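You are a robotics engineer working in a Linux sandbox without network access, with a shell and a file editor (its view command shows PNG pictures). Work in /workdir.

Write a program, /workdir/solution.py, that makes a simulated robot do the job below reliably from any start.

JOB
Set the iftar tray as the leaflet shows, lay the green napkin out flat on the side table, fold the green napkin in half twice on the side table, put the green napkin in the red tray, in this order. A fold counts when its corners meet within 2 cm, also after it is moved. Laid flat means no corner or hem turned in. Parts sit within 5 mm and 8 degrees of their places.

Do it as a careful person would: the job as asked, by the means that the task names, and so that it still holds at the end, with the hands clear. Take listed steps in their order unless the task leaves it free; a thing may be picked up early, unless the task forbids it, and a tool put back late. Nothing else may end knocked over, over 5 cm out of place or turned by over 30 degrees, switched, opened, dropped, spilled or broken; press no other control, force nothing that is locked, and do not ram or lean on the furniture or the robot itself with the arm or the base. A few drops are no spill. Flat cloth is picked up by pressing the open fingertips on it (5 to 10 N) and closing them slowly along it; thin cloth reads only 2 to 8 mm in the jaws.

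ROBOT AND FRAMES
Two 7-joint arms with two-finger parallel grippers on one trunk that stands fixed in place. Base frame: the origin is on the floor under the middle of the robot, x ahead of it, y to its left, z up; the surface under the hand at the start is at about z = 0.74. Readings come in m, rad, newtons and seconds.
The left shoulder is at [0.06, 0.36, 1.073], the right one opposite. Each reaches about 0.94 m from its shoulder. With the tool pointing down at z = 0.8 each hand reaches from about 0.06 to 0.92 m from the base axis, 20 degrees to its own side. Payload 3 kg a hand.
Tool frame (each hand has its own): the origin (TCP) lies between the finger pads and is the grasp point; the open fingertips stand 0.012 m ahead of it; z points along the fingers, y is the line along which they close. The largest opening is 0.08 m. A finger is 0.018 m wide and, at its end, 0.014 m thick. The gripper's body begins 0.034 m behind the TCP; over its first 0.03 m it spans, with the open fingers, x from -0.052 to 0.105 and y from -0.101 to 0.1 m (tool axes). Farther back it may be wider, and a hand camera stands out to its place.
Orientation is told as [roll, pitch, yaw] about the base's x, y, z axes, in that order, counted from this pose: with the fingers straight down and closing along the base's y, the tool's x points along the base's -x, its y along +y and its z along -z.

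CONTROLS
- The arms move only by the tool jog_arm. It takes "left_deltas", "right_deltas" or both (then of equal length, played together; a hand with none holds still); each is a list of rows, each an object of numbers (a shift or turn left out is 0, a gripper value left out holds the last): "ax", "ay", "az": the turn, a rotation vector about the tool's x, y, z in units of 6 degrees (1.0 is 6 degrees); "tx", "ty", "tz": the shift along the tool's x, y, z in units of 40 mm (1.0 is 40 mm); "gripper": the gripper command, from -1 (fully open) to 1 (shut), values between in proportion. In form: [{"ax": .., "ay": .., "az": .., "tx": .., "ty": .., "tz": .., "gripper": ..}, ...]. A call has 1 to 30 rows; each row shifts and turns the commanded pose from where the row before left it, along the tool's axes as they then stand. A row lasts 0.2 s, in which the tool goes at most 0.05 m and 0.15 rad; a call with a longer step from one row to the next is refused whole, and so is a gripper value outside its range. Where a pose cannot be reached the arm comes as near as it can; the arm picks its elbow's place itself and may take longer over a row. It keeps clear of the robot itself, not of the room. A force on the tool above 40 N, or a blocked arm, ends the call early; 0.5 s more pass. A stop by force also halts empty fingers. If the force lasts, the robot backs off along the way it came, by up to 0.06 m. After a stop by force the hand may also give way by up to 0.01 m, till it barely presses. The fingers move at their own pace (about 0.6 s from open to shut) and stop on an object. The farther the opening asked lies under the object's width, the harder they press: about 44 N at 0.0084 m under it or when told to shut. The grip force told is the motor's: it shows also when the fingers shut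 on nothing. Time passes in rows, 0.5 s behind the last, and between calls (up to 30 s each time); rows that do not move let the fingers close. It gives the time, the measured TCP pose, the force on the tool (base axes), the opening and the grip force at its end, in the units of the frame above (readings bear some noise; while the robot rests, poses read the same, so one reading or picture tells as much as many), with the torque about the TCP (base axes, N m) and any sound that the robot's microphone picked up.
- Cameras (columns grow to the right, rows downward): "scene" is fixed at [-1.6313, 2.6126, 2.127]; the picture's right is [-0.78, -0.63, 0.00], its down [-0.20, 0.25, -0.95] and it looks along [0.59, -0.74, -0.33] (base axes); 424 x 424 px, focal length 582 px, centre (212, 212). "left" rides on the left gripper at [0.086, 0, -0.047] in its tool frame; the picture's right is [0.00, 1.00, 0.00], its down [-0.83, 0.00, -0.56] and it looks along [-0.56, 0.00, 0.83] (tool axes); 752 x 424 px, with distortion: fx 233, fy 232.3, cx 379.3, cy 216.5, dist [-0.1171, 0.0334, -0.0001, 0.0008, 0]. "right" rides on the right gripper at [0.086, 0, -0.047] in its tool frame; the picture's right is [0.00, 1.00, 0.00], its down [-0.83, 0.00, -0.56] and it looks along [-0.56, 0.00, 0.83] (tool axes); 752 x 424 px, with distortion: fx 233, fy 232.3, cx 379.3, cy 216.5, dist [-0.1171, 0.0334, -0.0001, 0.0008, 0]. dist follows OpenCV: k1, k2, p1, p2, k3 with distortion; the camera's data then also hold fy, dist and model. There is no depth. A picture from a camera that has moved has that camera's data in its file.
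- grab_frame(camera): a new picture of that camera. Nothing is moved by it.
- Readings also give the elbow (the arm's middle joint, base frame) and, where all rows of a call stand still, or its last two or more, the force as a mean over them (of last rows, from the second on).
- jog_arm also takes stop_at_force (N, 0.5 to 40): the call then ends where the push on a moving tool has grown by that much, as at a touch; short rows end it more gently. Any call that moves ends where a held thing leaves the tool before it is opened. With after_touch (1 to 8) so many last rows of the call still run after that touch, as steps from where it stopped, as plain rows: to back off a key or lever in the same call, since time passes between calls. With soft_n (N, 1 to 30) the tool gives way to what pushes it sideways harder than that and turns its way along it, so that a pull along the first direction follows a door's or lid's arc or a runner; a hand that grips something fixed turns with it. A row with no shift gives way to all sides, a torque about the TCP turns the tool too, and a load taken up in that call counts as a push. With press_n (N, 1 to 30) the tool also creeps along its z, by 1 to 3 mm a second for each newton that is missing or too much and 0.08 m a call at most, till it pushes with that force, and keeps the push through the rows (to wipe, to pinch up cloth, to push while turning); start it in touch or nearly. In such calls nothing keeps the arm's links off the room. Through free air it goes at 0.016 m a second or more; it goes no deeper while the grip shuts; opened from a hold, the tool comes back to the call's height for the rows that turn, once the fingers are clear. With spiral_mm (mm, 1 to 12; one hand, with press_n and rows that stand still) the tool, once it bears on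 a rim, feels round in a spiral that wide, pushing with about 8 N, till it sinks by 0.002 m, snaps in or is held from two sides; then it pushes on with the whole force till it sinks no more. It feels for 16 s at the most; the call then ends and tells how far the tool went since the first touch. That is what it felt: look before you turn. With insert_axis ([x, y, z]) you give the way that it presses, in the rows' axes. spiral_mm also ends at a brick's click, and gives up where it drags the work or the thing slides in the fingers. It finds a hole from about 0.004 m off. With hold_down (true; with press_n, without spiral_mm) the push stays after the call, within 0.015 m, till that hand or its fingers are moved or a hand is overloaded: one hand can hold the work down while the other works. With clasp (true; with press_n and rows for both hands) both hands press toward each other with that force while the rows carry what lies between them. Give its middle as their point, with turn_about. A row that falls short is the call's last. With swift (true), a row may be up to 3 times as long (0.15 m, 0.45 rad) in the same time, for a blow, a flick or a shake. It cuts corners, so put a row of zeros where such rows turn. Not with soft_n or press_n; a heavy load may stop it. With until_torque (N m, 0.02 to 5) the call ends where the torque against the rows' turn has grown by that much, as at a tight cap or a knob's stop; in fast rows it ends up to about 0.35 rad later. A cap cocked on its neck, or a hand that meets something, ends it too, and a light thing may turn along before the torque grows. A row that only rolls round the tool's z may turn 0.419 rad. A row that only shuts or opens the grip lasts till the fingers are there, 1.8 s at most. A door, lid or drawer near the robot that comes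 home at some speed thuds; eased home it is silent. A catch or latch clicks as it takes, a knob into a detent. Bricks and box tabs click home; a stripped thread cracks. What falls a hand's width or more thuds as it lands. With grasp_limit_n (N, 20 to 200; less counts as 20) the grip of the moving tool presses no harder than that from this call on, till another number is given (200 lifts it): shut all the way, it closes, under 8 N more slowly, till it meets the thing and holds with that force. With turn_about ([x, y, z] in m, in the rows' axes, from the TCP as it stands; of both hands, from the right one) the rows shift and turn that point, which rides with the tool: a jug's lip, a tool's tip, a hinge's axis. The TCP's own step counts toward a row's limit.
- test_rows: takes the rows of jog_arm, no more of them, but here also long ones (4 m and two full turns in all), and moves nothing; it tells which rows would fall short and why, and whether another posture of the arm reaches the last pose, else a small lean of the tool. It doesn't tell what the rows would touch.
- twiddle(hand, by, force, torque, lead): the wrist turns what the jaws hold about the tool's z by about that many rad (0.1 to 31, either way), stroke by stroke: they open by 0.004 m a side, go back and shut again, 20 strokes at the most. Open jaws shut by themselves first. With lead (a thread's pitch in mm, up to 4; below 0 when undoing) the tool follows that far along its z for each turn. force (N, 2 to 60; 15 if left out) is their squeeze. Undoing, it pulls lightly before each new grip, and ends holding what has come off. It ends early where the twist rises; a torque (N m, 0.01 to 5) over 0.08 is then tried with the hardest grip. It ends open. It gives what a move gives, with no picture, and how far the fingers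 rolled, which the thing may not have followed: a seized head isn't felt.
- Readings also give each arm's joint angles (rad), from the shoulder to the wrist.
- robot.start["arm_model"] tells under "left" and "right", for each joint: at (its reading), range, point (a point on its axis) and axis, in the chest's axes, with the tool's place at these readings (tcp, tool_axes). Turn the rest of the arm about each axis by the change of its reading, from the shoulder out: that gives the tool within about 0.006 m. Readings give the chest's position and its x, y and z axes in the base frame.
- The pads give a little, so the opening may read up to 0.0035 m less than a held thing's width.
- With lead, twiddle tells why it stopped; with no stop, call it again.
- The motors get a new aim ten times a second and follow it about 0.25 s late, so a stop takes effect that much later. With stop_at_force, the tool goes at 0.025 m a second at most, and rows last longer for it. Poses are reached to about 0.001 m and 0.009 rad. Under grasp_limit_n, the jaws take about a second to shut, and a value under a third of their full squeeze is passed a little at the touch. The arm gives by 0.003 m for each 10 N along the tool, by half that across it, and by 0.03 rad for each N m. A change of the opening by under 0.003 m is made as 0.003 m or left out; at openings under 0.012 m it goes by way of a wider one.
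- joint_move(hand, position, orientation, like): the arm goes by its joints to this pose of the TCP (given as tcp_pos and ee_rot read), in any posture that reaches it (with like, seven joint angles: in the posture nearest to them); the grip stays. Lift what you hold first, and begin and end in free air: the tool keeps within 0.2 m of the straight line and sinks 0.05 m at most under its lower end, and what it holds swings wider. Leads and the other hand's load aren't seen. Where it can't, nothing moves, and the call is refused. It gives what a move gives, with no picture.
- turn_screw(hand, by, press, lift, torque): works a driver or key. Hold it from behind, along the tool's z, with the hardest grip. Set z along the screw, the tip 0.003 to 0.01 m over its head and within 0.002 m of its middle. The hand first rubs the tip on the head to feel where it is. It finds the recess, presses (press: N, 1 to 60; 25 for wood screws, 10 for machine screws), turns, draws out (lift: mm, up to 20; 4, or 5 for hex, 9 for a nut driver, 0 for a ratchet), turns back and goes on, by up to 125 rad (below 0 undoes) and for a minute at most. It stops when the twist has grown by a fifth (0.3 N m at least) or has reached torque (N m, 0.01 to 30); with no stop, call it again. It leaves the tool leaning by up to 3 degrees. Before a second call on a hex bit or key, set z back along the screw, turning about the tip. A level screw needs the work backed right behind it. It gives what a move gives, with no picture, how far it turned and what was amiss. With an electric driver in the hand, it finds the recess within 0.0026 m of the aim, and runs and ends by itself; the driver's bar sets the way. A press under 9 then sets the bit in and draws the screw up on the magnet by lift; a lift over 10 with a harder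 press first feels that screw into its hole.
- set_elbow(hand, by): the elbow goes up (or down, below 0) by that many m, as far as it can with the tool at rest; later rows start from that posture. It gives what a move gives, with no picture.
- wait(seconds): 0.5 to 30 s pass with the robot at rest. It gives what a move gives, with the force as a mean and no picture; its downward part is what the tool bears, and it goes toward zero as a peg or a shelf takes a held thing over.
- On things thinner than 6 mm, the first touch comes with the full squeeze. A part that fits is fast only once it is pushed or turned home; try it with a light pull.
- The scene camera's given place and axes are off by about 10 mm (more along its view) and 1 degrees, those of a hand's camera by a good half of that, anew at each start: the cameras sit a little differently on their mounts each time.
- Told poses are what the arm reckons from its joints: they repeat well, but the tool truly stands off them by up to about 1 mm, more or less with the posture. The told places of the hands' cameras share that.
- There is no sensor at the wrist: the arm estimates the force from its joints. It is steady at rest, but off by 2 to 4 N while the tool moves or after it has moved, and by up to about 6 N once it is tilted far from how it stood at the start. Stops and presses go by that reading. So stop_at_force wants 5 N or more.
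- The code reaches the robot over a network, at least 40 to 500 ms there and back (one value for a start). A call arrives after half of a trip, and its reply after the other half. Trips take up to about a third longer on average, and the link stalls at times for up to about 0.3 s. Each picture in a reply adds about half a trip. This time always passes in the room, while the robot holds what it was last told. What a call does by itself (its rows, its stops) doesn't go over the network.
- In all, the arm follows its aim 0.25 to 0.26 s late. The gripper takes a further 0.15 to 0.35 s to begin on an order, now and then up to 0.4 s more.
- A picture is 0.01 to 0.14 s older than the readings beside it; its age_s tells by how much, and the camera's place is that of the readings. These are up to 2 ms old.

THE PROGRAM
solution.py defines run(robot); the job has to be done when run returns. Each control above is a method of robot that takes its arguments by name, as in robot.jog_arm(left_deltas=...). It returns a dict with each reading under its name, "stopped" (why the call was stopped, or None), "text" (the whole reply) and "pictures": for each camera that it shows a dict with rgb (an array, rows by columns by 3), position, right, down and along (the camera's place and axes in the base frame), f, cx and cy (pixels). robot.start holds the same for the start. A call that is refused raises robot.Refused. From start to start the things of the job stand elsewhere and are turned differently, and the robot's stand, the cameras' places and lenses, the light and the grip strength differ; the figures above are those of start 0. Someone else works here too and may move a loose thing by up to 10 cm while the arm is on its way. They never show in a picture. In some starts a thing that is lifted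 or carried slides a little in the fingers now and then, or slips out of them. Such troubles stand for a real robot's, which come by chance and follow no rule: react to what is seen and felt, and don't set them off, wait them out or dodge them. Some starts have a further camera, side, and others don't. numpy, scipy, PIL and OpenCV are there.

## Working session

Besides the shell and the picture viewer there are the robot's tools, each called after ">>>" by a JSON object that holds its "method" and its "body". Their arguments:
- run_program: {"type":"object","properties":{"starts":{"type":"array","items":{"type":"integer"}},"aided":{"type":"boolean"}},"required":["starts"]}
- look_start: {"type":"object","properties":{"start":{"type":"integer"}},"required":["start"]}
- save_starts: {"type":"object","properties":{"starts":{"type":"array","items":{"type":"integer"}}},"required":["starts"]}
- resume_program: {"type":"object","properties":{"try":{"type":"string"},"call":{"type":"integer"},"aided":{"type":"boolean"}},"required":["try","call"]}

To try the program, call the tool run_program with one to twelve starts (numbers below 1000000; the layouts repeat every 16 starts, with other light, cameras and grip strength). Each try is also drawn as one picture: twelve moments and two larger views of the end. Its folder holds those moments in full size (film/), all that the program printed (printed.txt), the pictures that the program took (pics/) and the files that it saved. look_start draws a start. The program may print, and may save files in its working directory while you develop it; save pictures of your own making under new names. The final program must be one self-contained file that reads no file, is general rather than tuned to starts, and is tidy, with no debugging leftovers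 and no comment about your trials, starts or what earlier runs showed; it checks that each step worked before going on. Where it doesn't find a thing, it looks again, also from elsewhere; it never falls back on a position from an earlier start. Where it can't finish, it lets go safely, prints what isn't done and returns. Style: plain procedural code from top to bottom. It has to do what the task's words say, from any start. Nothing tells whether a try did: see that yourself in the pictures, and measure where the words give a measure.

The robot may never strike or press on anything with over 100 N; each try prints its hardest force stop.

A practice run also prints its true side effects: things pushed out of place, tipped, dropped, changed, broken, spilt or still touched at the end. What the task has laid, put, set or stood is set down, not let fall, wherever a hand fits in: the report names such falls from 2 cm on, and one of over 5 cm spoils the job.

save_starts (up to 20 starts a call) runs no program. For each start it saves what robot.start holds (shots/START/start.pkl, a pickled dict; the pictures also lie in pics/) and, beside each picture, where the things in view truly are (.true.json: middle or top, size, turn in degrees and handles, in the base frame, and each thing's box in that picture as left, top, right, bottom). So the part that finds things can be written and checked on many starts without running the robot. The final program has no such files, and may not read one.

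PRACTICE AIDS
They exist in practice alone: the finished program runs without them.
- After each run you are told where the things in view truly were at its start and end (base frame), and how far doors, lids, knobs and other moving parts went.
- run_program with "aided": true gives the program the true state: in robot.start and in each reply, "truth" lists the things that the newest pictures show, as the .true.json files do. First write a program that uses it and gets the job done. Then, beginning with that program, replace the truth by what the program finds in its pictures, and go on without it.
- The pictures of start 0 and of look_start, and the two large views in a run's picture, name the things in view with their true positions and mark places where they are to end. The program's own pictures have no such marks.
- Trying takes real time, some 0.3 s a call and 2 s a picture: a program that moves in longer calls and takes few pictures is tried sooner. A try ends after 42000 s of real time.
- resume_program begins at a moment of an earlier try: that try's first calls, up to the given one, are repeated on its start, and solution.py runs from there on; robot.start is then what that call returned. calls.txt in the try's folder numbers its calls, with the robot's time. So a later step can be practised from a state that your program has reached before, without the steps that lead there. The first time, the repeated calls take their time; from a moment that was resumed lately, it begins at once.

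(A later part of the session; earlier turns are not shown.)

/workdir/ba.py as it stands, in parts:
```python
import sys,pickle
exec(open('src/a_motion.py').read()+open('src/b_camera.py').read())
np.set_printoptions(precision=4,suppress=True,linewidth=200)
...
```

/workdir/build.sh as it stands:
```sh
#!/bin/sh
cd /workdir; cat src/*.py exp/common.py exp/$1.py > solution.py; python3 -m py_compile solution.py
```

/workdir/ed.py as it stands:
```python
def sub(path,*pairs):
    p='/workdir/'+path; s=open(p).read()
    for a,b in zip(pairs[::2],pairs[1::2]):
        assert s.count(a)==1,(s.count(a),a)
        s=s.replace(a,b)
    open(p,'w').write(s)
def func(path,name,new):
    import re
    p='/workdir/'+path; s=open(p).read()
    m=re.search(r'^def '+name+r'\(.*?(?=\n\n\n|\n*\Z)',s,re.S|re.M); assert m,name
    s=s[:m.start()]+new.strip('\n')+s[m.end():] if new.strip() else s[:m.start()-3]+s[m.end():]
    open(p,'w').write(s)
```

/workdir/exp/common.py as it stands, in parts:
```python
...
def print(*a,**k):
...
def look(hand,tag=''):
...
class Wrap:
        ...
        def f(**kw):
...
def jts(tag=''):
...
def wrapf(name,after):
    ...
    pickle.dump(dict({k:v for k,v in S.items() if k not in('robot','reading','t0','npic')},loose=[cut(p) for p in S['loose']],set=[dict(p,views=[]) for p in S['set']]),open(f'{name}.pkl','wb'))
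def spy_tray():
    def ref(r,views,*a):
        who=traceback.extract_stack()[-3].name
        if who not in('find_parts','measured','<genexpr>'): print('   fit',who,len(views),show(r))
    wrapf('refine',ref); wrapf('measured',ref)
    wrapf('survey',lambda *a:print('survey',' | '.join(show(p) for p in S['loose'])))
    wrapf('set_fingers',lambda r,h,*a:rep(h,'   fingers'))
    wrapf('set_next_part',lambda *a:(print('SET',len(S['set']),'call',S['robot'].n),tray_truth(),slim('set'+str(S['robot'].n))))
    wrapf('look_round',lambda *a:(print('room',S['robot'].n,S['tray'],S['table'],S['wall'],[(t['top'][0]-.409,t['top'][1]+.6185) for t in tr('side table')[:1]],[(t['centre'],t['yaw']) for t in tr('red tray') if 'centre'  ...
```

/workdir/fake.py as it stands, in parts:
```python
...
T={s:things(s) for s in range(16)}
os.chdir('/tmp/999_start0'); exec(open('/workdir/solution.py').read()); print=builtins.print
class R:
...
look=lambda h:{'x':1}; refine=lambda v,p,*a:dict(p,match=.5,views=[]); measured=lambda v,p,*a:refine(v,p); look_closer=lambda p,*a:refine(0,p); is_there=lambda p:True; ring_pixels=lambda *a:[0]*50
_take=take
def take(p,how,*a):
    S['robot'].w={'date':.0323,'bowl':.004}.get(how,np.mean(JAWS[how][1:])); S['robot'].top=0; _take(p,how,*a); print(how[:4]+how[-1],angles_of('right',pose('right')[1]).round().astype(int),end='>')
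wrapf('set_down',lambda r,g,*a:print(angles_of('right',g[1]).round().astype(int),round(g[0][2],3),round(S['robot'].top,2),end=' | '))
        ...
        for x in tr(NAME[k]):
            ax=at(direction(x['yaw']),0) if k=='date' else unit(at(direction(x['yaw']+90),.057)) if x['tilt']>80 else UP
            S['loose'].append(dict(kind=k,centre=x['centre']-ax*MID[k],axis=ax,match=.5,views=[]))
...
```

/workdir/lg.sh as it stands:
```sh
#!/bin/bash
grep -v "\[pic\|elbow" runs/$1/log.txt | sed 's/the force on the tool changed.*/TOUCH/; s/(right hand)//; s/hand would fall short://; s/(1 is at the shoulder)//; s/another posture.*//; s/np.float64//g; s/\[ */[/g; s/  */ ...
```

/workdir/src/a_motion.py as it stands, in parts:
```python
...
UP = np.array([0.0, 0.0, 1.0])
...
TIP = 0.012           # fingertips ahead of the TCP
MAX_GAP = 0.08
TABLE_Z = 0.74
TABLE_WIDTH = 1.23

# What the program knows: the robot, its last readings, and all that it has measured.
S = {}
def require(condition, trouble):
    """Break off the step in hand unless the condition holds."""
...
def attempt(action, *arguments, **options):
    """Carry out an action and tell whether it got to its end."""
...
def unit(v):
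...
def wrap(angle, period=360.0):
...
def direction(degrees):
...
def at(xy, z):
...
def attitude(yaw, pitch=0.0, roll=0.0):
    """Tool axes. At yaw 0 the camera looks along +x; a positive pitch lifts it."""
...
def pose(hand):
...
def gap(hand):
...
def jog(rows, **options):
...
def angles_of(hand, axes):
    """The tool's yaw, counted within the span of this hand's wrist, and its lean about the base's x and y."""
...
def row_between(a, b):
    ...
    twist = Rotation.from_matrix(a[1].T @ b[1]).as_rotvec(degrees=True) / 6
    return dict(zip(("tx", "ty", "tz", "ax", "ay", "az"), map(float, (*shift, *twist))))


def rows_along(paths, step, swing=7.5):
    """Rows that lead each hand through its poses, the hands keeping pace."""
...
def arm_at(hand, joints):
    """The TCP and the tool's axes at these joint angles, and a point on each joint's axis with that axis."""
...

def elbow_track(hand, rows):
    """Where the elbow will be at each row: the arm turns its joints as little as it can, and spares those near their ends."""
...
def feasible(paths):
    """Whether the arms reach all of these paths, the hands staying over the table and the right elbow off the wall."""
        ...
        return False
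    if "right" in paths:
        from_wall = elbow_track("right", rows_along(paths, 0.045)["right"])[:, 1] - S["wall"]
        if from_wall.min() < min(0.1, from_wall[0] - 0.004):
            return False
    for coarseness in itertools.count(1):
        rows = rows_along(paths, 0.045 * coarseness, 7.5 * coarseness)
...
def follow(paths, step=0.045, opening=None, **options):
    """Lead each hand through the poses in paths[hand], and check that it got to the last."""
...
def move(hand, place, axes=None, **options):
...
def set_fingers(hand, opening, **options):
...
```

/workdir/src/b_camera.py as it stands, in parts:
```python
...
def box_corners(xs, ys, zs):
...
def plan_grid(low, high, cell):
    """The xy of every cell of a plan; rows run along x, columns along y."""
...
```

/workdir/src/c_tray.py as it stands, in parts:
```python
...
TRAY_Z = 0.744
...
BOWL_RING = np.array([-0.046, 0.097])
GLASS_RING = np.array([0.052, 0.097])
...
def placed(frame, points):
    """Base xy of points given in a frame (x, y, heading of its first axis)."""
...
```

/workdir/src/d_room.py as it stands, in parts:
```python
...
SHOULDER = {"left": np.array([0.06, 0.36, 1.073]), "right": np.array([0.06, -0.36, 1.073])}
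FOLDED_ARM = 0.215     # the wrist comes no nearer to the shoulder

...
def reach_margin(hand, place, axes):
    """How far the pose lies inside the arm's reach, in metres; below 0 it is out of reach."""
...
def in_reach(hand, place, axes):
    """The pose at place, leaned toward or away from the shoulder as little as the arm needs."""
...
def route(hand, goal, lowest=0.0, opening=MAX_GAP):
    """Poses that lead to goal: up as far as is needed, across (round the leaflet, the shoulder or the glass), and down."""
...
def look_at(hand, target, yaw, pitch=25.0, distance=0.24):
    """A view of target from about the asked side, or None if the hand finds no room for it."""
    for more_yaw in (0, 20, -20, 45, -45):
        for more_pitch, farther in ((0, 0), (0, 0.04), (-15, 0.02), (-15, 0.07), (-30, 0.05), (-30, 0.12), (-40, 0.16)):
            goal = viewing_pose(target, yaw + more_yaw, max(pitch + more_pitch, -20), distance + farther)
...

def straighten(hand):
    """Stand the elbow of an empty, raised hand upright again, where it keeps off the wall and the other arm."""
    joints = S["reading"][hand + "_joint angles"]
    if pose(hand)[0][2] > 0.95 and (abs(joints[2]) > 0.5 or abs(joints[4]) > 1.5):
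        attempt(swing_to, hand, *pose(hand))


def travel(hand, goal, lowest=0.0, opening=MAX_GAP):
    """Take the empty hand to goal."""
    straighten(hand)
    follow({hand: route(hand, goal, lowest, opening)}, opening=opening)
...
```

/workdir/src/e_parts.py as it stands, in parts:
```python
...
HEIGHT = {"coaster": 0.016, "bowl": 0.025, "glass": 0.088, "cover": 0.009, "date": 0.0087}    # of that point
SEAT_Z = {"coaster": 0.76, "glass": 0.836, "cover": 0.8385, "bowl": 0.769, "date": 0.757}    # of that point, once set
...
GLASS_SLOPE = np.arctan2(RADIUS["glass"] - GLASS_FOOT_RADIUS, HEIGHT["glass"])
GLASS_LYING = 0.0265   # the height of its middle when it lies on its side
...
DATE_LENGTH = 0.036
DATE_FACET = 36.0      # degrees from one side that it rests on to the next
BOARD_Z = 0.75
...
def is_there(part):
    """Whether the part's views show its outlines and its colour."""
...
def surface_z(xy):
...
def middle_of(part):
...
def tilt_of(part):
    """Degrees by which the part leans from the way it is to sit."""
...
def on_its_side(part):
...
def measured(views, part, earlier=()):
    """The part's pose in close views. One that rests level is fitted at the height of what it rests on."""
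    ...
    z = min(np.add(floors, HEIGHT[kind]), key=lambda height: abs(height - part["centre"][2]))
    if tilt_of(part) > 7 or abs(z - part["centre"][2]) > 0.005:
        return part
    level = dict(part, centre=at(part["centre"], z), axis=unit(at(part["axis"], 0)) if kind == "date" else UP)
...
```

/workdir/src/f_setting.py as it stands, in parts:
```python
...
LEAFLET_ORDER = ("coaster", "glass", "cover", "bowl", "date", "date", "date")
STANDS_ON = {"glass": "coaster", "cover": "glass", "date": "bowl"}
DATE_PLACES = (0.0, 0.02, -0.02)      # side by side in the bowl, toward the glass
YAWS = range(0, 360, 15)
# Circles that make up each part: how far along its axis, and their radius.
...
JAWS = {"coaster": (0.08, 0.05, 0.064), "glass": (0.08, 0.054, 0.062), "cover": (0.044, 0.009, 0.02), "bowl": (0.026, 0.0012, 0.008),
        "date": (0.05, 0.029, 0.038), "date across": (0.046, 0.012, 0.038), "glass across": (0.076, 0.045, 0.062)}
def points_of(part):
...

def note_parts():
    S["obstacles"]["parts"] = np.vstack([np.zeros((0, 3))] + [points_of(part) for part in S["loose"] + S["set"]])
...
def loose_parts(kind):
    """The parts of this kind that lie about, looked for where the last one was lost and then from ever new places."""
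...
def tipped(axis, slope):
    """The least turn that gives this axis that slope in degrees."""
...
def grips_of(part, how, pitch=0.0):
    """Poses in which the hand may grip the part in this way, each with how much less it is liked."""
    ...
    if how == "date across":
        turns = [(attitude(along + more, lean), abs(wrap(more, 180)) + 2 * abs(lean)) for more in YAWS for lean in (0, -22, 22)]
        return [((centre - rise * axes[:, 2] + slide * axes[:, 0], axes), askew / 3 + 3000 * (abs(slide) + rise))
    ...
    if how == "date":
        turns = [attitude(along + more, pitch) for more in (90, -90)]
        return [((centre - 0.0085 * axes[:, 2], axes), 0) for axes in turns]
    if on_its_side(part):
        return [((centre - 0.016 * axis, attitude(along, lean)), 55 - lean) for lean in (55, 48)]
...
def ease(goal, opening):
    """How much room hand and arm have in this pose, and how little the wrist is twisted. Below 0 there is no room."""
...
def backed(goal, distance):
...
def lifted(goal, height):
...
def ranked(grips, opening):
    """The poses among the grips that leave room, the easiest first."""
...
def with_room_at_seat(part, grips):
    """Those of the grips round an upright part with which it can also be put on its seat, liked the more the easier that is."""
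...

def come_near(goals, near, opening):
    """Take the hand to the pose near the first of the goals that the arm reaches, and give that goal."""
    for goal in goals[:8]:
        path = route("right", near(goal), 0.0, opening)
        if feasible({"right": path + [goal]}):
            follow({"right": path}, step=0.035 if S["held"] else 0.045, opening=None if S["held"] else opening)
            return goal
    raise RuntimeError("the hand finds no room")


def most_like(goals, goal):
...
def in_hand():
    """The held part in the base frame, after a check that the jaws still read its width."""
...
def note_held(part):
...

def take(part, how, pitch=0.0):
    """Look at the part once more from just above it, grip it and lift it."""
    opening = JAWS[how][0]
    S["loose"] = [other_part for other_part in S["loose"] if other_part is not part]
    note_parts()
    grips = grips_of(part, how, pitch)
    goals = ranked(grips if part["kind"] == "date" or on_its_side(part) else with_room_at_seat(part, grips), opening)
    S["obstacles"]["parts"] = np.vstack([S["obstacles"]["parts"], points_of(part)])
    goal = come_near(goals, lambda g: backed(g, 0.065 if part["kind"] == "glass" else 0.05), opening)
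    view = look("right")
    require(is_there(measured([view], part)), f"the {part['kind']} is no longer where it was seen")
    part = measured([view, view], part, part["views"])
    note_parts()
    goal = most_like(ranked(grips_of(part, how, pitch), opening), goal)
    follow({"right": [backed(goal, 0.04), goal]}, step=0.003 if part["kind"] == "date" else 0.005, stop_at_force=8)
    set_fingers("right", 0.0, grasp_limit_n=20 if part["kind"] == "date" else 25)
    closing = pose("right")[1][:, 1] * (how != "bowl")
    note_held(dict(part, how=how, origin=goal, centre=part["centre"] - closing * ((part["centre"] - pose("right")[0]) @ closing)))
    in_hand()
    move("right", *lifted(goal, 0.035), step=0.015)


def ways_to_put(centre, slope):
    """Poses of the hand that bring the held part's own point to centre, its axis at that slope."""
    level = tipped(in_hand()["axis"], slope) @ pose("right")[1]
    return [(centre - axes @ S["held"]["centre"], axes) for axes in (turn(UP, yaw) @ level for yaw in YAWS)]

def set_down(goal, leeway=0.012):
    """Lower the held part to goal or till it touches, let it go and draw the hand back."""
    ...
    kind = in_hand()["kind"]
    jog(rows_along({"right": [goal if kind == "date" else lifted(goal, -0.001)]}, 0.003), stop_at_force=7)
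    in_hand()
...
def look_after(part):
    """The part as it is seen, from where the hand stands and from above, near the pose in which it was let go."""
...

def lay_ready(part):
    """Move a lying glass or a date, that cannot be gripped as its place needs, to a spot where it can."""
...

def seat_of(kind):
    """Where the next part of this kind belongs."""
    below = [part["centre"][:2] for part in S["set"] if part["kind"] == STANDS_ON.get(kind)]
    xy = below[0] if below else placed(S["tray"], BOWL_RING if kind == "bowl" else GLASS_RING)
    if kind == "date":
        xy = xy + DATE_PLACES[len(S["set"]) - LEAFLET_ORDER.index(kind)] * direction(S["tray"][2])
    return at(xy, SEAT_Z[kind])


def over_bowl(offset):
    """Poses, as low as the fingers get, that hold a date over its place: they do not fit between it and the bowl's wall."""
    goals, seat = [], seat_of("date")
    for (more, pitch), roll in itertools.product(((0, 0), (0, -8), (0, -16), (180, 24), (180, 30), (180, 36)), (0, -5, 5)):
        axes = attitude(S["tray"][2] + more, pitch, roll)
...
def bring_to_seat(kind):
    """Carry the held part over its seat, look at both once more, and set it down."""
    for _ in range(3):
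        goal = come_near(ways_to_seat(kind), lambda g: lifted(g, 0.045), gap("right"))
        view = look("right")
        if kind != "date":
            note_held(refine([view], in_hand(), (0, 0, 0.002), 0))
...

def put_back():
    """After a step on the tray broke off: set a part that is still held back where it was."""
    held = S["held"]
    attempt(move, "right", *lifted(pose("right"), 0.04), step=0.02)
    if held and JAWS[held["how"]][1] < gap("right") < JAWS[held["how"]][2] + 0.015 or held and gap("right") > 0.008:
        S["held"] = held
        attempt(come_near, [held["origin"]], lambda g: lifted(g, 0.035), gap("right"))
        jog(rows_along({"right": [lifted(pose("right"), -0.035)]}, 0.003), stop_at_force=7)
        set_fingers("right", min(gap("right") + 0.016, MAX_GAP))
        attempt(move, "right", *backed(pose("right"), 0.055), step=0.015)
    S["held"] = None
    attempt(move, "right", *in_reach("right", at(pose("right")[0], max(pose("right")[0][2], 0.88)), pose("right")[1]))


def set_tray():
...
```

```bash
cd /workdir && python3 - <<'EOF'
from ed import *
A='src/a_motion.py'
func(A,'elbow_track','''
def elbow_keeps_off_wall(rows):
    """Foresee the right elbow: the arm turns its joints as little as it can, but may swing anywhere when one is at its end or races."""
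    joints, track = np.array(S["reading"]["right_joint angles"]), []
    low, high = np.transpose(S["robot"].start["arm_model"]["right"]["range"])
    low, high = np.minimum(low + 0.01, joints - 0.005), np.maximum(high - 0.01, joints + 0.005)
    for row in np.repeat([[row[key] / 2 for key in ROW_KEYS] for row in rows], 2, 0):
        tcp, tool, points, axes = arm_at("right", joints)
        effect = np.vstack([np.cross(axes, tcp - points).T, axes.T])
        change = np.linalg.pinv(effect, 0.005) @ np.r_[tool @ row[:3] * 0.04, tool @ np.radians(6 * row[3:])]
        joints = joints + change
        calm = ((low < joints) & (joints < high) & (np.abs(change) < 0.25)).all()
        track.append(points[3, 1] if calm else points[1, 1] - np.linalg.norm(points[3] - points[1]))
    return min(track) > min(S["wall"] + 0.08, S["reading"]["right_elbow"][1] - 0.004)
''')
sub(A,'''    if "right" in paths:
        from_wall = elbow_track("right", rows_along(paths, 0.045)["right"])[:, 1] - S["wall"]
        if from_wall.min() < min(0.1, from_wall[0] - 0.004):
            return False
''','''    if "right" in paths and not elbow_keeps_off_wall(rows_along(paths, 0.045)["right"]):
        return False
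''','dict(zip(("tx", "ty", "tz", "ax", "ay", "az"), map','dict(zip(ROW_KEYS, map','TABLE_WIDTH = 1.23\n','TABLE_WIDTH = 1.23\nROW_KEYS = ("tx", "ty", "tz", "ax", "ay", "az")\n',
'''track.append(points[3, 1] if calm''','''track.append(points[3, 1] - 0.02 if calm''','S["reading"]["right_elbow"][1] - 0.004)','S["reading"]["right_elbow"][1] - 0.025)')
D='src/d_room.py'
sub(D,'FOLDED_ARM = 0.215 ','FOLDED_ARM = 0.225 ','''    """A view of target from about the asked side, or None if the hand finds no room for it."""
''','''    """A view of target from about the asked side, or None if the hand finds no room for it."""
    straighten(hand)
''')
func(D,'straighten','''
def straighten(hand):
    """Stand the elbow of an empty hand upright again if it has drifted, so that it keeps off the wall and the other arm."""
    joints, (place, axes) = S["reading"][hand + "_joint angles"], pose(hand)
    if abs(joints[2]) > (0.5 if place[2] > 0.95 else 0.8) or abs(joints[4]) > 1.5 or S["reading"][hand + "_elbow"][1] < S["wall"] + 0.14:
        if place[2] > 0.95 or attempt(move, hand, *in_reach(hand, at(place, 0.96), axes)):
            attempt(swing_to, hand, *pose(hand))
        else:
            S["reading"] = S["robot"].set_elbow(hand=hand, by=0.1)
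''')
E='src/e_parts.py'
sub(E,'DATE_FACET = 36.0 ','DATE_FACET = 44.0 ','''    if tilt_of(part) > 7 or abs(z - part["centre"][2]) > 0.005:
''','''    if tilt_of(part) > (12 if kind == "date" else 7) or abs(z - part["centre"][2]) > (0.009 if kind == "date" else 0.005):
''')
F='src/f_setting.py'
sub(F,'for more in YAWS for lean in (0, -22, 22)]','for more in YAWS for lean in (0, -24, 24, -38, 38)]',
'''        turns = [attitude(along + more, pitch) for more in (90, -90)]
        return [((centre - 0.0085 * axes[:, 2], axes), 0) for axes in turns]
''','''        leans = [(pitch + facets * DATE_FACET + off, 2 * abs(off)) for facets in (-1, 0, 1) for off in (0, -8, 8)]
        turns = [(attitude(along + more, lean), abs(lean) + dislike) for more in (90, -90) for lean, dislike in leans if abs(lean) < 46]
        return [((centre - 0.0085 * axes[:, 2], axes), dislike) for axes, dislike in turns if tilt_of(part) < 12]
''',
'[goal if kind == "date" else lifted(goal, -0.001)]}, 0.003)','[lifted(goal, height) for height in (0.004, 0.002, 0.001, 0.0)]}, 0.004)',
'(0, -5, 5)):','(0, -7, 7)):',
'''    level = tipped(in_hand()["axis"], slope) @ pose("right")[1]
''','''    level = pose("right")[1] if S["held"]["kind"] == "date" else tipped(in_hand()["axis"], slope) @ pose("right")[1]
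''')
func(F,'come_near','''
def come_near(goals, near, opening):
    """Take the hand to the pose near the first of the goals that the arm reaches, and give that goal, or None."""
    for goal in goals[:10]:
        path = route("right", near(goal), 0.0, opening)
        if feasible({"right": path + [goal]}):
            follow({"right": path}, step=0.035 if S["held"] else 0.045, opening=None if S["held"] else opening)
            return goal
    return None
''')
func(F,'take','''
def take(part, how, pitch=0.0):
    """Look at the part once more from just above it, grip it and lift it. Tells whether there was room for this grip."""
    kind, opening = part["kind"], JAWS[how][0]
    note_parts()
    grips = grips_of(part, how, pitch)
    goals = ranked(grips if kind == "date" or on_its_side(part) else with_room_at_seat(part, grips), opening)
    note_parts(part)
    straighten("right")
    goal = come_near(goals, lambda g: backed(g, 0.065 if kind == "glass" else 0.05), opening)
    if goal is None:
        return False
    view = look("right")
    require(is_there(measured([view], part)), f"the {kind} is no longer where it was seen")
    part = measured([view, view], part, part["views"])
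    note_parts()
    goal = most_like([grip for grip, _ in grips_of(part, how, pitch) if ease(grip, opening) > -0.004], goal)
    follow({"right": [backed(goal, 0.04), goal]}, step=0.003 if kind == "date" else 0.005, stop_at_force=8)
    set_fingers("right", 0.0, grasp_limit_n=20 if kind == "date" else 25)
    closing = pose("right")[1][:, 1] * (how != "bowl")
    note_held(dict(part, how=how, origin=goal, centre=part["centre"] - closing * ((part["centre"] - pose("right")[0]) @ closing)))
    in_hand()
    move("right", *lifted(goal, 0.035), step=0.015)
    return True
''')
func(F,'note_parts','''
def note_parts(*more):
    S["obstacles"]["parts"] = np.vstack([np.zeros((0, 3))] + [points_of(part) for part in (*S["loose"], *S["set"], *more)])
''')
sub(F,'''    S["obstacles"]["parts"] = np.vstack([S["obstacles"]["parts"], points_of(part)])
    S["lost at"]''','''    note_parts(part)
    S["lost at"]''')
func(F,'lay_ready','''
def lay_ready(part, pitch):
    """Move a lying glass or a date, that cannot be gripped as its place needs, to a spot where it can."""
    kind = part["kind"]
    require(take(part, kind + " across"), f"the hand finds no room at the {kind}")
    if kind == "glass":
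        middle, slope = at(placed(S["tray"], [0, -0.03]), TRAY_Z + GLASS_LYING), np.degrees(GLASS_SLOPE)
    else:
        spots = placed(S.get("board", S["tray"]), plan_grid([-0.1, -0.04], [0.101, 0.041], 0.02).reshape(-1, 2))
        spot = max(spots, key=lambda xy: min(np.linalg.norm(S["obstacles"]["parts"][:, :2] - xy, axis=1).min(), 0.09)
                   - 0.5 * abs(np.linalg.norm(xy - SHOULDER["right"][:2]) - 0.42) + 0.2 * np.linalg.norm(xy - seat_of("cover")[:2]))
        middle, slope = at(spot, surface_z(spot) + HEIGHT[kind] + 0.001 + 0.008 * abs(in_hand()["axis"][2])), 0

    def laid(axes):
        axis = axes @ S["held"]["axis"]
        axis = tipped(axis, slope) @ axis
        return {"kind": kind, "axis": axis, "centre": middle + axis * (HEIGHT[kind] / 2 if kind == "glass" else 0)}

    goals = [(laid(axes)["centre"] - axes @ S["held"]["centre"], axes) for _, axes in ways_to_put(middle, slope)]
    after = [max(ease(grip, JAWS[kind][0]) - 0.0004 * dislike for grip, dislike in grips_of(laid(goal[1]), kind, pitch)) for goal in goals]
    opening = gap("right") + 0.016
    goal = come_near(ranked([(g, -2500 * room) for g, room in zip(goals, after) if room > 0], opening), lambda g: lifted(g, 0.035), opening)
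    require(goal, f"the hand finds no room to lay the {kind} down")
    part = laid(goal[1])
    set_down(goal)
    S["loose"].append(look_after(part))
''')
func(F,'seat_of','''
def seat_of(kind):
    """Where the next part of this kind belongs."""
    below = [part["centre"][:2] for part in S["set"] if part["kind"] == STANDS_ON.get(kind)]
    seat = at(below[0] if below else placed(S["tray"], BOWL_RING if kind == "bowl" else GLASS_RING), SEAT_Z[kind])
    if kind != "date":
        return seat
    free = [seat + at(along * direction(S["tray"][2]), 0) for along in DATE_PLACES]
    for date in S["set"][LEAFLET_ORDER.index(kind):]:
        del free[np.linalg.norm(free - date["centre"], axis=1).argmin()]
    return free[0]
''')
sub(F,'''lambda g: lifted(g, 0.045), gap("right"))
''','''lambda g: lifted(g, 0.045), gap("right"))
        require(goal, f"the hand finds no room at the seat of the {kind}")
''')
func(F,'set_next_part','''
def roll_aside(date, way):
    """Roll the first date, that has not stayed in the bowl's middle, on to the place at that side with the shut fingertips."""
    middle, axes = seat_of("date"), over_bowl(DATE_IN_HAND)[0][1]
    corners = box_corners([-0.009, 0.009], [0], [TIP]) @ axes.T
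    edge = corners[(corners @ way).argmax()]
    start, end = [(at(xy - behind * way - edge, SEAT_Z["date"] - 0.002 - corners[:, 2].min()), axes)
                  for xy, behind in ((date["centre"], 0.015), (middle + DATE_PLACES[1] * way, 0.0115))]
    note_parts(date)
    require(come_near([start], lambda g: backed(g, 0.05), 0.0), "the hand finds no room over the bowl")
    follow({"right": [start, end]}, step=0.002, stop_at_force=6)
    move("right", *backed(end, 0.055), step=0.015)
    return look_after(dict(date, centre=middle + DATE_PLACES[1] * way))


def set_next_part():
    """Do what comes next for the leaflet's next part, and count it as set once it is seen in its place."""
    kind, pitch = LEAFLET_ORDER[len(S["set"])], 0.0
    if kind == "date":
        goals = over_bowl(DATE_IN_HAND)
        require(goals, "the hand finds no room over the bowl")
        pitch = wrap(np.degrees(np.arcsin(goals[0][1][2, 0])), DATE_FACET)
    part = max(loose_parts(kind), key=lambda p: reach_margin("right", p["centre"], attitude(45)) + 5 * p["centre"][2])
    S["loose"] = [other_part for other_part in S["loose"] if other_part is not part]
    S["lost at"] = middle_of(part)[:2]
    if take(part, kind, pitch):
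        bring_to_seat(kind)
        seat, row = seat_of(kind), at(direction(S["tray"][2]), 0)
        part = look_after({"kind": kind, "centre": seat, "axis": np.cross(UP, row) if kind == "date" else UP})
        off = at(part["centre"] - seat, 0)
        if len(S["set"]) == LEAFLET_ORDER.index("date") and abs(off @ row) > 0.004:
            part = roll_aside(part, np.sign(off @ row) * row)
        if np.linalg.norm(off) < 0.003 and tilt_of(part) < 7 or kind == "date":
            S["set"].append(dict(part, centre=at(part["centre"], seat[2])))
        else:
            S["loose"].append(part)
    else:
        require(kind == "date" or on_its_side(part), f"the hand finds no room at the {kind}")
        lay_ready(part, pitch)
    del S["lost at"]
    note_parts()
''')
func(F,'put_back','''
def put_back():
    """After a step on the tray broke off: set a part that is still held back where it was, and rise."""
    if S["held"] and gap("right") < 0.0012:
        S["held"], S["lost at"] = None, pose("right")[0][:2]
    attempt(move, "right", *lifted(pose("right"), 0.04), step=0.02)
    if S["held"] and gap("right") > 0.0012:
        come_near([S["held"]["origin"]], lambda g: lifted(g, 0.035), gap("right"))
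        jog(rows_along({"right": [(at(pose("right")[0], S["held"]["origin"][0][2]), pose("right")[1])]}, 0.005), stop_at_force=7)
        set_fingers("right", min(gap("right") + 0.016, MAX_GAP))
        attempt(move, "right", *backed(pose("right"), 0.055), step=0.015)
    S["held"] = None
    attempt(move, "right", *in_reach("right", at(pose("right")[0], max(pose("right")[0][2], 0.88)), pose("right")[1]))
''')
sub(F,'YAWS = range','DATE_IN_HAND = np.array([0.0, 0.0, 0.0085])\nYAWS = range','((centre - 0.0085 * axes[:, 2], axes)','((centre - axes @ DATE_IN_HAND, axes)')
sub('exp/common.py',"def spy_tray():","def spy_elbow():\n    wrapf('elbow_keeps_off_wall',lambda r,rows:r or print('   ELBOW NO',S['robot'].n,len(rows),np.round(S['reading']['right_joint angles'],2),[f.name for f in traceback.extract_stack()][-7:-3]))\n    wrapf('swing_to',lambda *a:jts('swung'))\ndef spy_tray():\n    spy_elbow()")
EOF
for s in 33 46 47 37; do echo == $s; ./lg.sh 084_start$s | grep -B2 -A5 "held thing left" | grep -v broke | cut -c1-170 | head -8; done; cat runs/084_start46/printed.txt | head -5; ls runs/084_start46 | head -20 | tr '\n' ' '
```

```text
== 33
 fit take 2 glas 0.49 [0.671 -0.584 0.794] e[1 0 0] 0/0
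 fingers call 88 t 124.5 493 None [0.6706 -0.5837 0.8266] [30.3 -0. 0.3] F [-0.1 -0.3 -0.7] gap 0.0567 25.5
 ! 93 jog_arm stopped in row 6 : the held thing left the tool; the commanded pose is now the measured one
survey cove 0.44 [0.641 -0.466 0.766] e[1 0 0] 1/0 | bowl 0.60 [0.54 -0.449 0.761] e[1 0 -1] 0/0 | date 0.50 [0.45 -0.442 0.757] e[0 0 -2] 1/0 y1 | date 0.49 [0.412 -0.56
 fit take 1 glas 0.48 [0.617 -0.584 0.794] e[1 -1 0] 0/0
 fit take 2 glas 0.48 [0.617 -0.584 0.794] e[1 -1 0] 0/0
 fingers call 116 t 164.6 640 None [0.6168 -0.583 0.8259] [30.1 -0.1 0.1] F [-0.9 1. -1.1] gap 0.0561 26.3
 fit bring_to_seat 1 glas 0.33 [0.617 -0.312 0.837] e[0 0 1] 0/0
== 46
 fit take 2 glas 0.36 [0.469 -0.132 0.77 ] e[0 0 -1] 86/87 y20
 fingers call 122 t 151.2 648 None [0.4888 -0.1521 0.7716] [-44.5 33.6 34.7] F [1.3 1. 1. ] gap 0.0568 25.4
 ! 127 jog_arm heard: thud | stopped in row 6 : the held thing left the tool; the commanded pose is now the measured one
 ! 133 jog_arm stopped in row 3 : TOUCH
 fingers call 134 t 162.2 703 None [0.4905 -0.15 0.8095] [-44.2 33.6 34.6] F [3. 1.3 3.1] gap 0.016 0.0
 fit look_closer 2 glas 0.30 [0.503 -0.158 0.77 ] e[0 0 -1] 86/87 y-13
survey cove 0.46 [0.542 -0.32 0.768] e[0 0 2] 1/0 | bowl 0.54 [0.443 -0.34 0.761] e[0 0 -1] 0/0 | date 0.49 [0.283 -0.366 0.758] e[0 2 -1] 3/0 y2 | date 0.48 [0.344 -0.38
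 fit take 1 glas 0.35 [0.503 -0.158 0.77 ] e[0 0 -1] 86/87 y-11
== 47
 fit take 2 coas 0.37 [0.455 -0.496 0.758] e[-1 1 0] 0/0
 fingers call 66 t 79.7 298 None [0.4553 -0.4963 0.766 ] [-60.2 -0.1 -0.1] F [-2.7 -1.8 1.2] gap 0.058 22.2
 ! 71 jog_arm stopped in row 9 : the held thing left the tool; the commanded pose is now the measured one
 fingers call 78 t 91.9 349 None [0.4554 -0.4961 0.7667] [-60. -0.4 0.2] F [-3.1 -2.8 1.1] gap 0.016 0.0
survey cove 0.41 [0.564 -0.383 0.766] e[-1 1 0] 1/0 | bowl 0.53 [0.404 -0.376 0.761] e[-1 1 -1] 1/0 | date 0.46 [0.481 -0.37 0.758] e[0 -49 5] 2/34 y-7 | date 0.42 [0.295
 fit take 1 coas 0.40 [0.479 -0.411 0.758] e[-1 0 0] 0/0
 fit take 2 coas 0.40 [0.479 -0.411 0.758] e[-1 0 0] 0/0
 fingers call 101 t 121.8 461 None [0.4795 -0.4102 0.7706] [-44.6 0. -0. ] F [-1. -0.2 0.1] gap 0.0585 22.5
== 37
 fit take 2 date 0.47 [0.276 -0.236 0.759] e[2 1 0] 0/0 y-2
 fingers call 233 t 304.7 1368 None [0.2797 -0.2357 0.7671] [14.6 -5.6 21.6] F [1.6 -1.4 1.6] gap 0.0158 17.9
 ! 238 jog_arm stopped in row 13 : the held thing left the tool; the commanded pose is now the measured one
survey date 0.53 [0.352 -0.306 0.758] e[1 0 -1] 3/90 y1
 fit take 1 date 0.40 [0.35 -0.306 0.759] e[-1 0 0] 0/90 y-7
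 fit take 2 date 0.40 [0.35 -0.306 0.759] e[-1 0 0] 0/90 y-7
 fingers call 261 t 338.8 1505 None [0.3527 -0.3063 0.7664] [156.7 4.8 10.8] F [-0.3 -2.7 1.7] gap 0.0332 17.8
 ! 264 test_rows right row 17, 18 (row 17: joint 1 at its end ; short by 0.011 m and 0.0 rad; 
calls.txt film film.png log.pkl log.txt pics printed.txt room.pkl set115.pkl set182.pkl set206.pkl set230.pkl set253.pkl set277.pkl set300.pkl set324.pkl set347.pkl set371.pkl set92.pkl solution.py 
```

```bash
cd /workdir && python3 - <<'EOF'
from ed import *
sub('src/f_setting.py','''    if S["held"] and gap("right") < 0.0012:
        S["held"], S["lost at"] = None, pose("right")[0][:2]
    attempt(move, "right", *lifted(pose("right"), 0.04), step=0.02)
    if S["held"] and gap("right") > 0.0012:
''','''    attempt(move, "right", *lifted(pose("right"), 0.04), step=0.007)
    if S["held"] and gap("right") < 0.0012:
        S["lost at"] = pose("right")[0][:2]
    elif S["held"]:
''')
sub('fake.py','os.chdir(','''for s,c,y in((3,[.265,-.238,.749],-84),(3,[.272,-.334,.749],-85),(14,[.283,-.368,.759],-149),(15,[.296,-.325,.759],-41)): T[s].append(dict(name='date',centre=c,yaw=y,tilt=0))
os.chdir(''',"_take(p,how,*a); print(how[:4]+how[-1],angles_of('right',pose('right')[1]).round().astype(int),end='>')","r=_take(p,how,*a); r and print(how[:4]+how[-1],angles_of('right',pose('right')[1]).round().astype(int),end='>'); return r",
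"_take=take","elbow_keeps_off_wall=lambda r:True; straighten=lambda h:0\n_take=take",
"ax=at(direction(x['yaw']),0) if","ax=unit(at(direction(x['yaw']),.55*(20<x['tilt']<40))) if")
EOF
./build.sh e22; (timeout 560 python3 fake.py 1 3 5 6 15 8 0 > /tmp/f1 2>&1 & timeout 560 python3 fake.py 7 9 10 12 14 4 11 > /tmp/f2 2>&1; wait); cat /tmp/f1 /tmp/f2 | grep . | sed 's/\[ */[/g; s/  */ /g; s/coasr[^|]*|//; s/cover[^|]*|//; s/ 0\.[0-9]* 0\.[0-9]* |/|/g'
```

```text
 1  glass [30 0 0]>[45 0 0]|  bowll [30 -14 -8]>[60 -8 -14]| datee [98 8 1]>[81 -36 6]| datee [43 10 -10]>[81 -30 5]| dates [67 0 0]>[52 0 0]| datee [-23 -5 -11]>[81 -24 4]| 72 99 33
 3  glass [45 0 0]>[105 0 0]|  bowll [60 8 14]>[90 0 16]| datee [71 0 0]>[81 0 0]| datee [6 -3 28]>[81 16 -3]| dates [20 -13 36]>[65 -34 16]| datee [50 0 0]>[81 0 0]| 72 94 26
 5  glass [45 0 0]>[75 0 0]|  bowll [15 -15 -4]>[75 -4 -15]| datee [190 -1 8]>[92 -36 -1]| dates [17 -7 23]>[92 -24 -1]| datee [2 0 -14]>[92 -30 -1]| dates [-37 14 19]>[128 -19 -15]| datee [38 12 -16]>[92 -24 -1]| 82 127 40
 6  glass [30 0 0]>[60 0 0]|  bowll [90 0 16]>[135 -11 11]| datee [81 8 -1]>[-9 6 36]| dates [95 0 0]>[5 0 0]| datee [50 11 -9]>[-9 5 30]| datee [-76 31 8]>[-9 4 24]| 72 95 34
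 15  glass [30 0 0]>[60 0 0]|  bowll [0 -16 0]>[75 -4 -15]| datee [-9 -1 -8]>[89 -36 1]| dates [81 0 0]>[6 0 0]| datee [36 8 -11]>[89 -30 1]| datee [49 -18 16]>[89 -24 0]| 72 100 36
 8  glass [-6 0 0]>[54 0 0]| glass [54 -39 28]>[84 39 -4]|  bowll [30 14 8]>[90 0 16]| datee [96 0 0]>[118 0 0]| datee [-35 -9 -13]>[118 14 8]| dates [22 0 0]>[52 0 0]| datee [-8 0 0]>[118 0 0]| 81 111 27
 0  glass [1 0 0]>[46 0 0]| glass [46 -35 33]>[61 34 -19]|  bowll [0 -16 0]>[75 -4 -15]| datee [90 8 0]>[93 -36 -2]| datee [77 14 -3]>[93 -30 -2]| datee [-30 12 21]>[93 -24 -1]| 72 104 24
 7  glass [30 0 0]>[90 0 0]|  bowll [45 11 11]>[75 4 15]| datee [-24 0 0]>[91 0 0]| datee [127 13 10]>[92 16 7]| dates [-58 20 13]>[2 -1 24]| datee [62 0 0]>[91 0 7]| 72 104 27
 9  glass [-27 0 0]>[-12 0 0]| glass [168 -10 -47]>[78 38 -8]|  bowll [15 -15 -4]>[75 -4 -15]| datee [76 8 -2]>[95 -36 -3]| datee [175 1 14]>[95 -30 -3]| datee [68 -30 12]>[95 -24 -2]| 73 106 24
 10  glass [-2 0 0]>[133 0 0]| glass [133 -35 -33]>[88 39 -1]|  bowll [15 -15 -4]>[75 -4 -15]| datee [180 0 8]>[89 -36 1]| datee [-4 2 30]>[89 -30 1]| dates [0 0 24]>[15 -6 23]| datee [75 19 -5]>[89 -24 0]| 81 121 32
 12  glass [45 0 0]>[75 0 0]|  bowll [0 -16 0]>[60 -8 -14]| datee [112 7 3]>[79 -35 7]| datee [-25 13 27]>[79 -29 6]| datee [9 -4 24]>[79 -24 5]| 63 94 26
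 14  glass [103 0 0]>[133 0 0]| glass [-47 35 33]>[103 38 9]|  bowll [150 -14 8]>[75 4 15]| datee [-45 25 25]>[80 0 0]| datee [73 -27 8]>[80 16 -3]| dates [16 -7 23]>[76 -23 6]| datee [1 0 0]>[80 0 0]| 82 119 29
 4  glass [5 0 0]>[50 0 0]| glass [50 -37 31]>[65 35 -16]|  bowll [0 -16 0]>[60 -8 -14]| datee [2 0 -8]>[83 -36 4]| dates [89 0 0]>[29 0 0]| datee [-1 0 -14]>[83 -30 4]| datee [-25 10 22]>[83 -24 3]| 81 118 35
 11  glass [-19 0 0]>[56 0 0]| glass [56 -40 27]>[71 37 -13]|  bowll [0 -16 0]>[75 -4 -15]| datee [-1 0 -8]>[104 -35 -9]| dates [-109 36 -12]>[41 -25 29]| datee [11 3 -14]>[104 -29 -7]| datee [-69 22 9]>[104 -23 -6]| 85 131 28
```

```bash
cd /workdir && python3 - <<'EOF'
import glob,re
for f in sorted(glob.glob('runs/0*/log.txt')):
    L=open(f).read().split('\n')
    for i,l in enumerate(L):
        m=re.match(r'\s+area (0\.2\d*|0\.3[01]\d*|0\.9\d*|1\.\d*) ',l)
        if m and i+2<len(L) and 'dist' in L[i+2]:
            d=eval(L[i+2].split('dist')[1])
            if d[-1]<70 or float(m[1])>.8 and i>8: print(f[5:16],re.sub(r'\s+',' ',l),d if d[-1]>70 else d[-1], L[i+1].split(']]')[1] if d[-1]>70 else '')
EOF
cat exp/e13.py exp/e19.py | head -50
```

```text
037_start0/  area 0.982 True [ 0.582 0.134 87.65 ] [307. 301.] [ 3. 11. 4. 15.] [290, 293, 301, 304, 408, 432]  0.98 0.748
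037_start1/  area 0.974 True [ 0.556 0.151 -83.339] [306. 300.] [14. 10. 5. 7.] [299, 301, 303, 304, 424, 431]  0.98 0.748
037_start11  area 0.97 True [0.575 0.201 1.975] [304. 303.] [17. 5. 9. 3.] [289, 300, 301, 305, 415, 429]  0.98 0.748
037_start14  area 0.971 True [ 0.569 0.195 87.693] [308. 302.] [12. 13. 3. 13.] [299, 301, 303, 305, 418, 436]  0.98 0.745
037_start3/  area 0.976 True [0.528 0.307 1.706] [305. 301.] [14. 4. 10. 4.] [300, 303, 303, 304, 423, 432]  0.98 0.748
037_start3/  area 0.264 True [0.527 0.256 0. ] [165. 162.] [ 8. 7. 15. 20.] 48 
037_start7/  area 0.972 True [ 0.566 0.227 -1.432] [305. 302.] [10. 13. 11. 2.] [298, 303, 303, 306, 420, 435]  0.98 0.747
040_start3/  area 0.279 True [ 0.443 0.227 -2.064] [170. 164.] [18. 10. 16. 21.] 30 
047_start3/  area 0.259 True [ 0.48 0.269 -83.66 ] [165. 152.] [ 4. 16. 13. 4.] 31 
047_start3/  area 0.252 True [ 0.479 -0.038 -8.213] [161. 153.] [ 5. 14. 11. 4.] 23 
066_start3/  area 0.254 True [ 0.459 0.201 90. ] [157. 156.] [6. 9. 8. 7.] 13 
070_start3/  area 0.25 True [ 0.47 -0.04 89.021] [158. 151.] [ 5. 10. 9. 3.] 20 
071_start3/  area 0.227 True [ 0.453 -0.038 2.726] [162. 150.] [ 3. 15. 52. 7.] 43 
072_start3/  area 0.251 True [ 0.522 0.213 81.187] [155. 154.] [6. 7. 7. 3.] 13 
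072_start3/  area 0.254 True [ 0.471 -0.043 84.193] [162. 153.] [ 7. 14. 12. 6.] 20 
076_start3/  area 0.251 True [ 0.543 0.196 33.968] [155. 154.] [5. 6. 7. 4.] 13 
076_start3/  area 0.257 True [ 0.48 -0.049 -71.565] [158. 158.] [ 5. 4. 9. 16.] 21 
077_start3/  area 0.225 True [ 0.46 0.504 -1.071] [153. 142.] [ 5. 11. 3. 5.] 13 
079_start3/  area 0.247 True [ 0.478 -0.053 -9.936] [155. 153.] [10. 2. 5. 8.] 14 
class Enough(Exception): pass
def main(robot):
    global RELEASE,spread,wing_in
    RELEASE=[10,-40,50,-90][START%4]
    true_room(); park('left'); calibrate('right'); park('right'); calibrate('left'); keep('cal'); print('cal',robot.n,'spot',choose_spot(),'release',RELEASE)
    w0=wing_in
    def wing_in(V):
        worth,c,w=w0(V)
        C=(np.array(tr('green napkin')[0]['own_corners'])-pose('left')[0])@turn(UP,angles_of('left',pose('left')[1])[0])
        if c is not None and np.linalg.norm(C-c,axis=1).min()>0.018: print('   WRONG',worth,c,w); worth=0
        return worth,c,w
    spy_cloth(); s0=spread
    def spread(n,k):
        if S['reading']['time']>230: raise Enough
        s0(n,k)
    done=set(); see_to_napkin(done); print('DONE',done)
def main(robot):
    global follow,shut_on_cloth
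    restore('066_start3/fold_again36'); spy_cloth(); S['table']=(.216,.5535)
    f0=follow; s0=shut_on_cloth
    def show(h):
        look(h); rep(h); C,c=nap(); print('   dist',sorted(int(1000*np.linalg.norm(a-b)) for a,b in itertools.combinations(C,2)))
    def shut_on_cloth(h):
        show(h); r=s0(h); show(h); return r
    def follow(P,**k):
        if k.get('step')!=0.02: return f0(P,**k)
        (h,p),=P.items(); show(h)
        for part in (p[:5],p[5:]): f0({h:part},**k); show(h)
    n=napkin_in(look('left'),np.array([.46,.2])); slide_over_edge(n)
    take_crease(); draw_into_tray(); see_napkin('left',placed(S['tray'],FREE_END))
```

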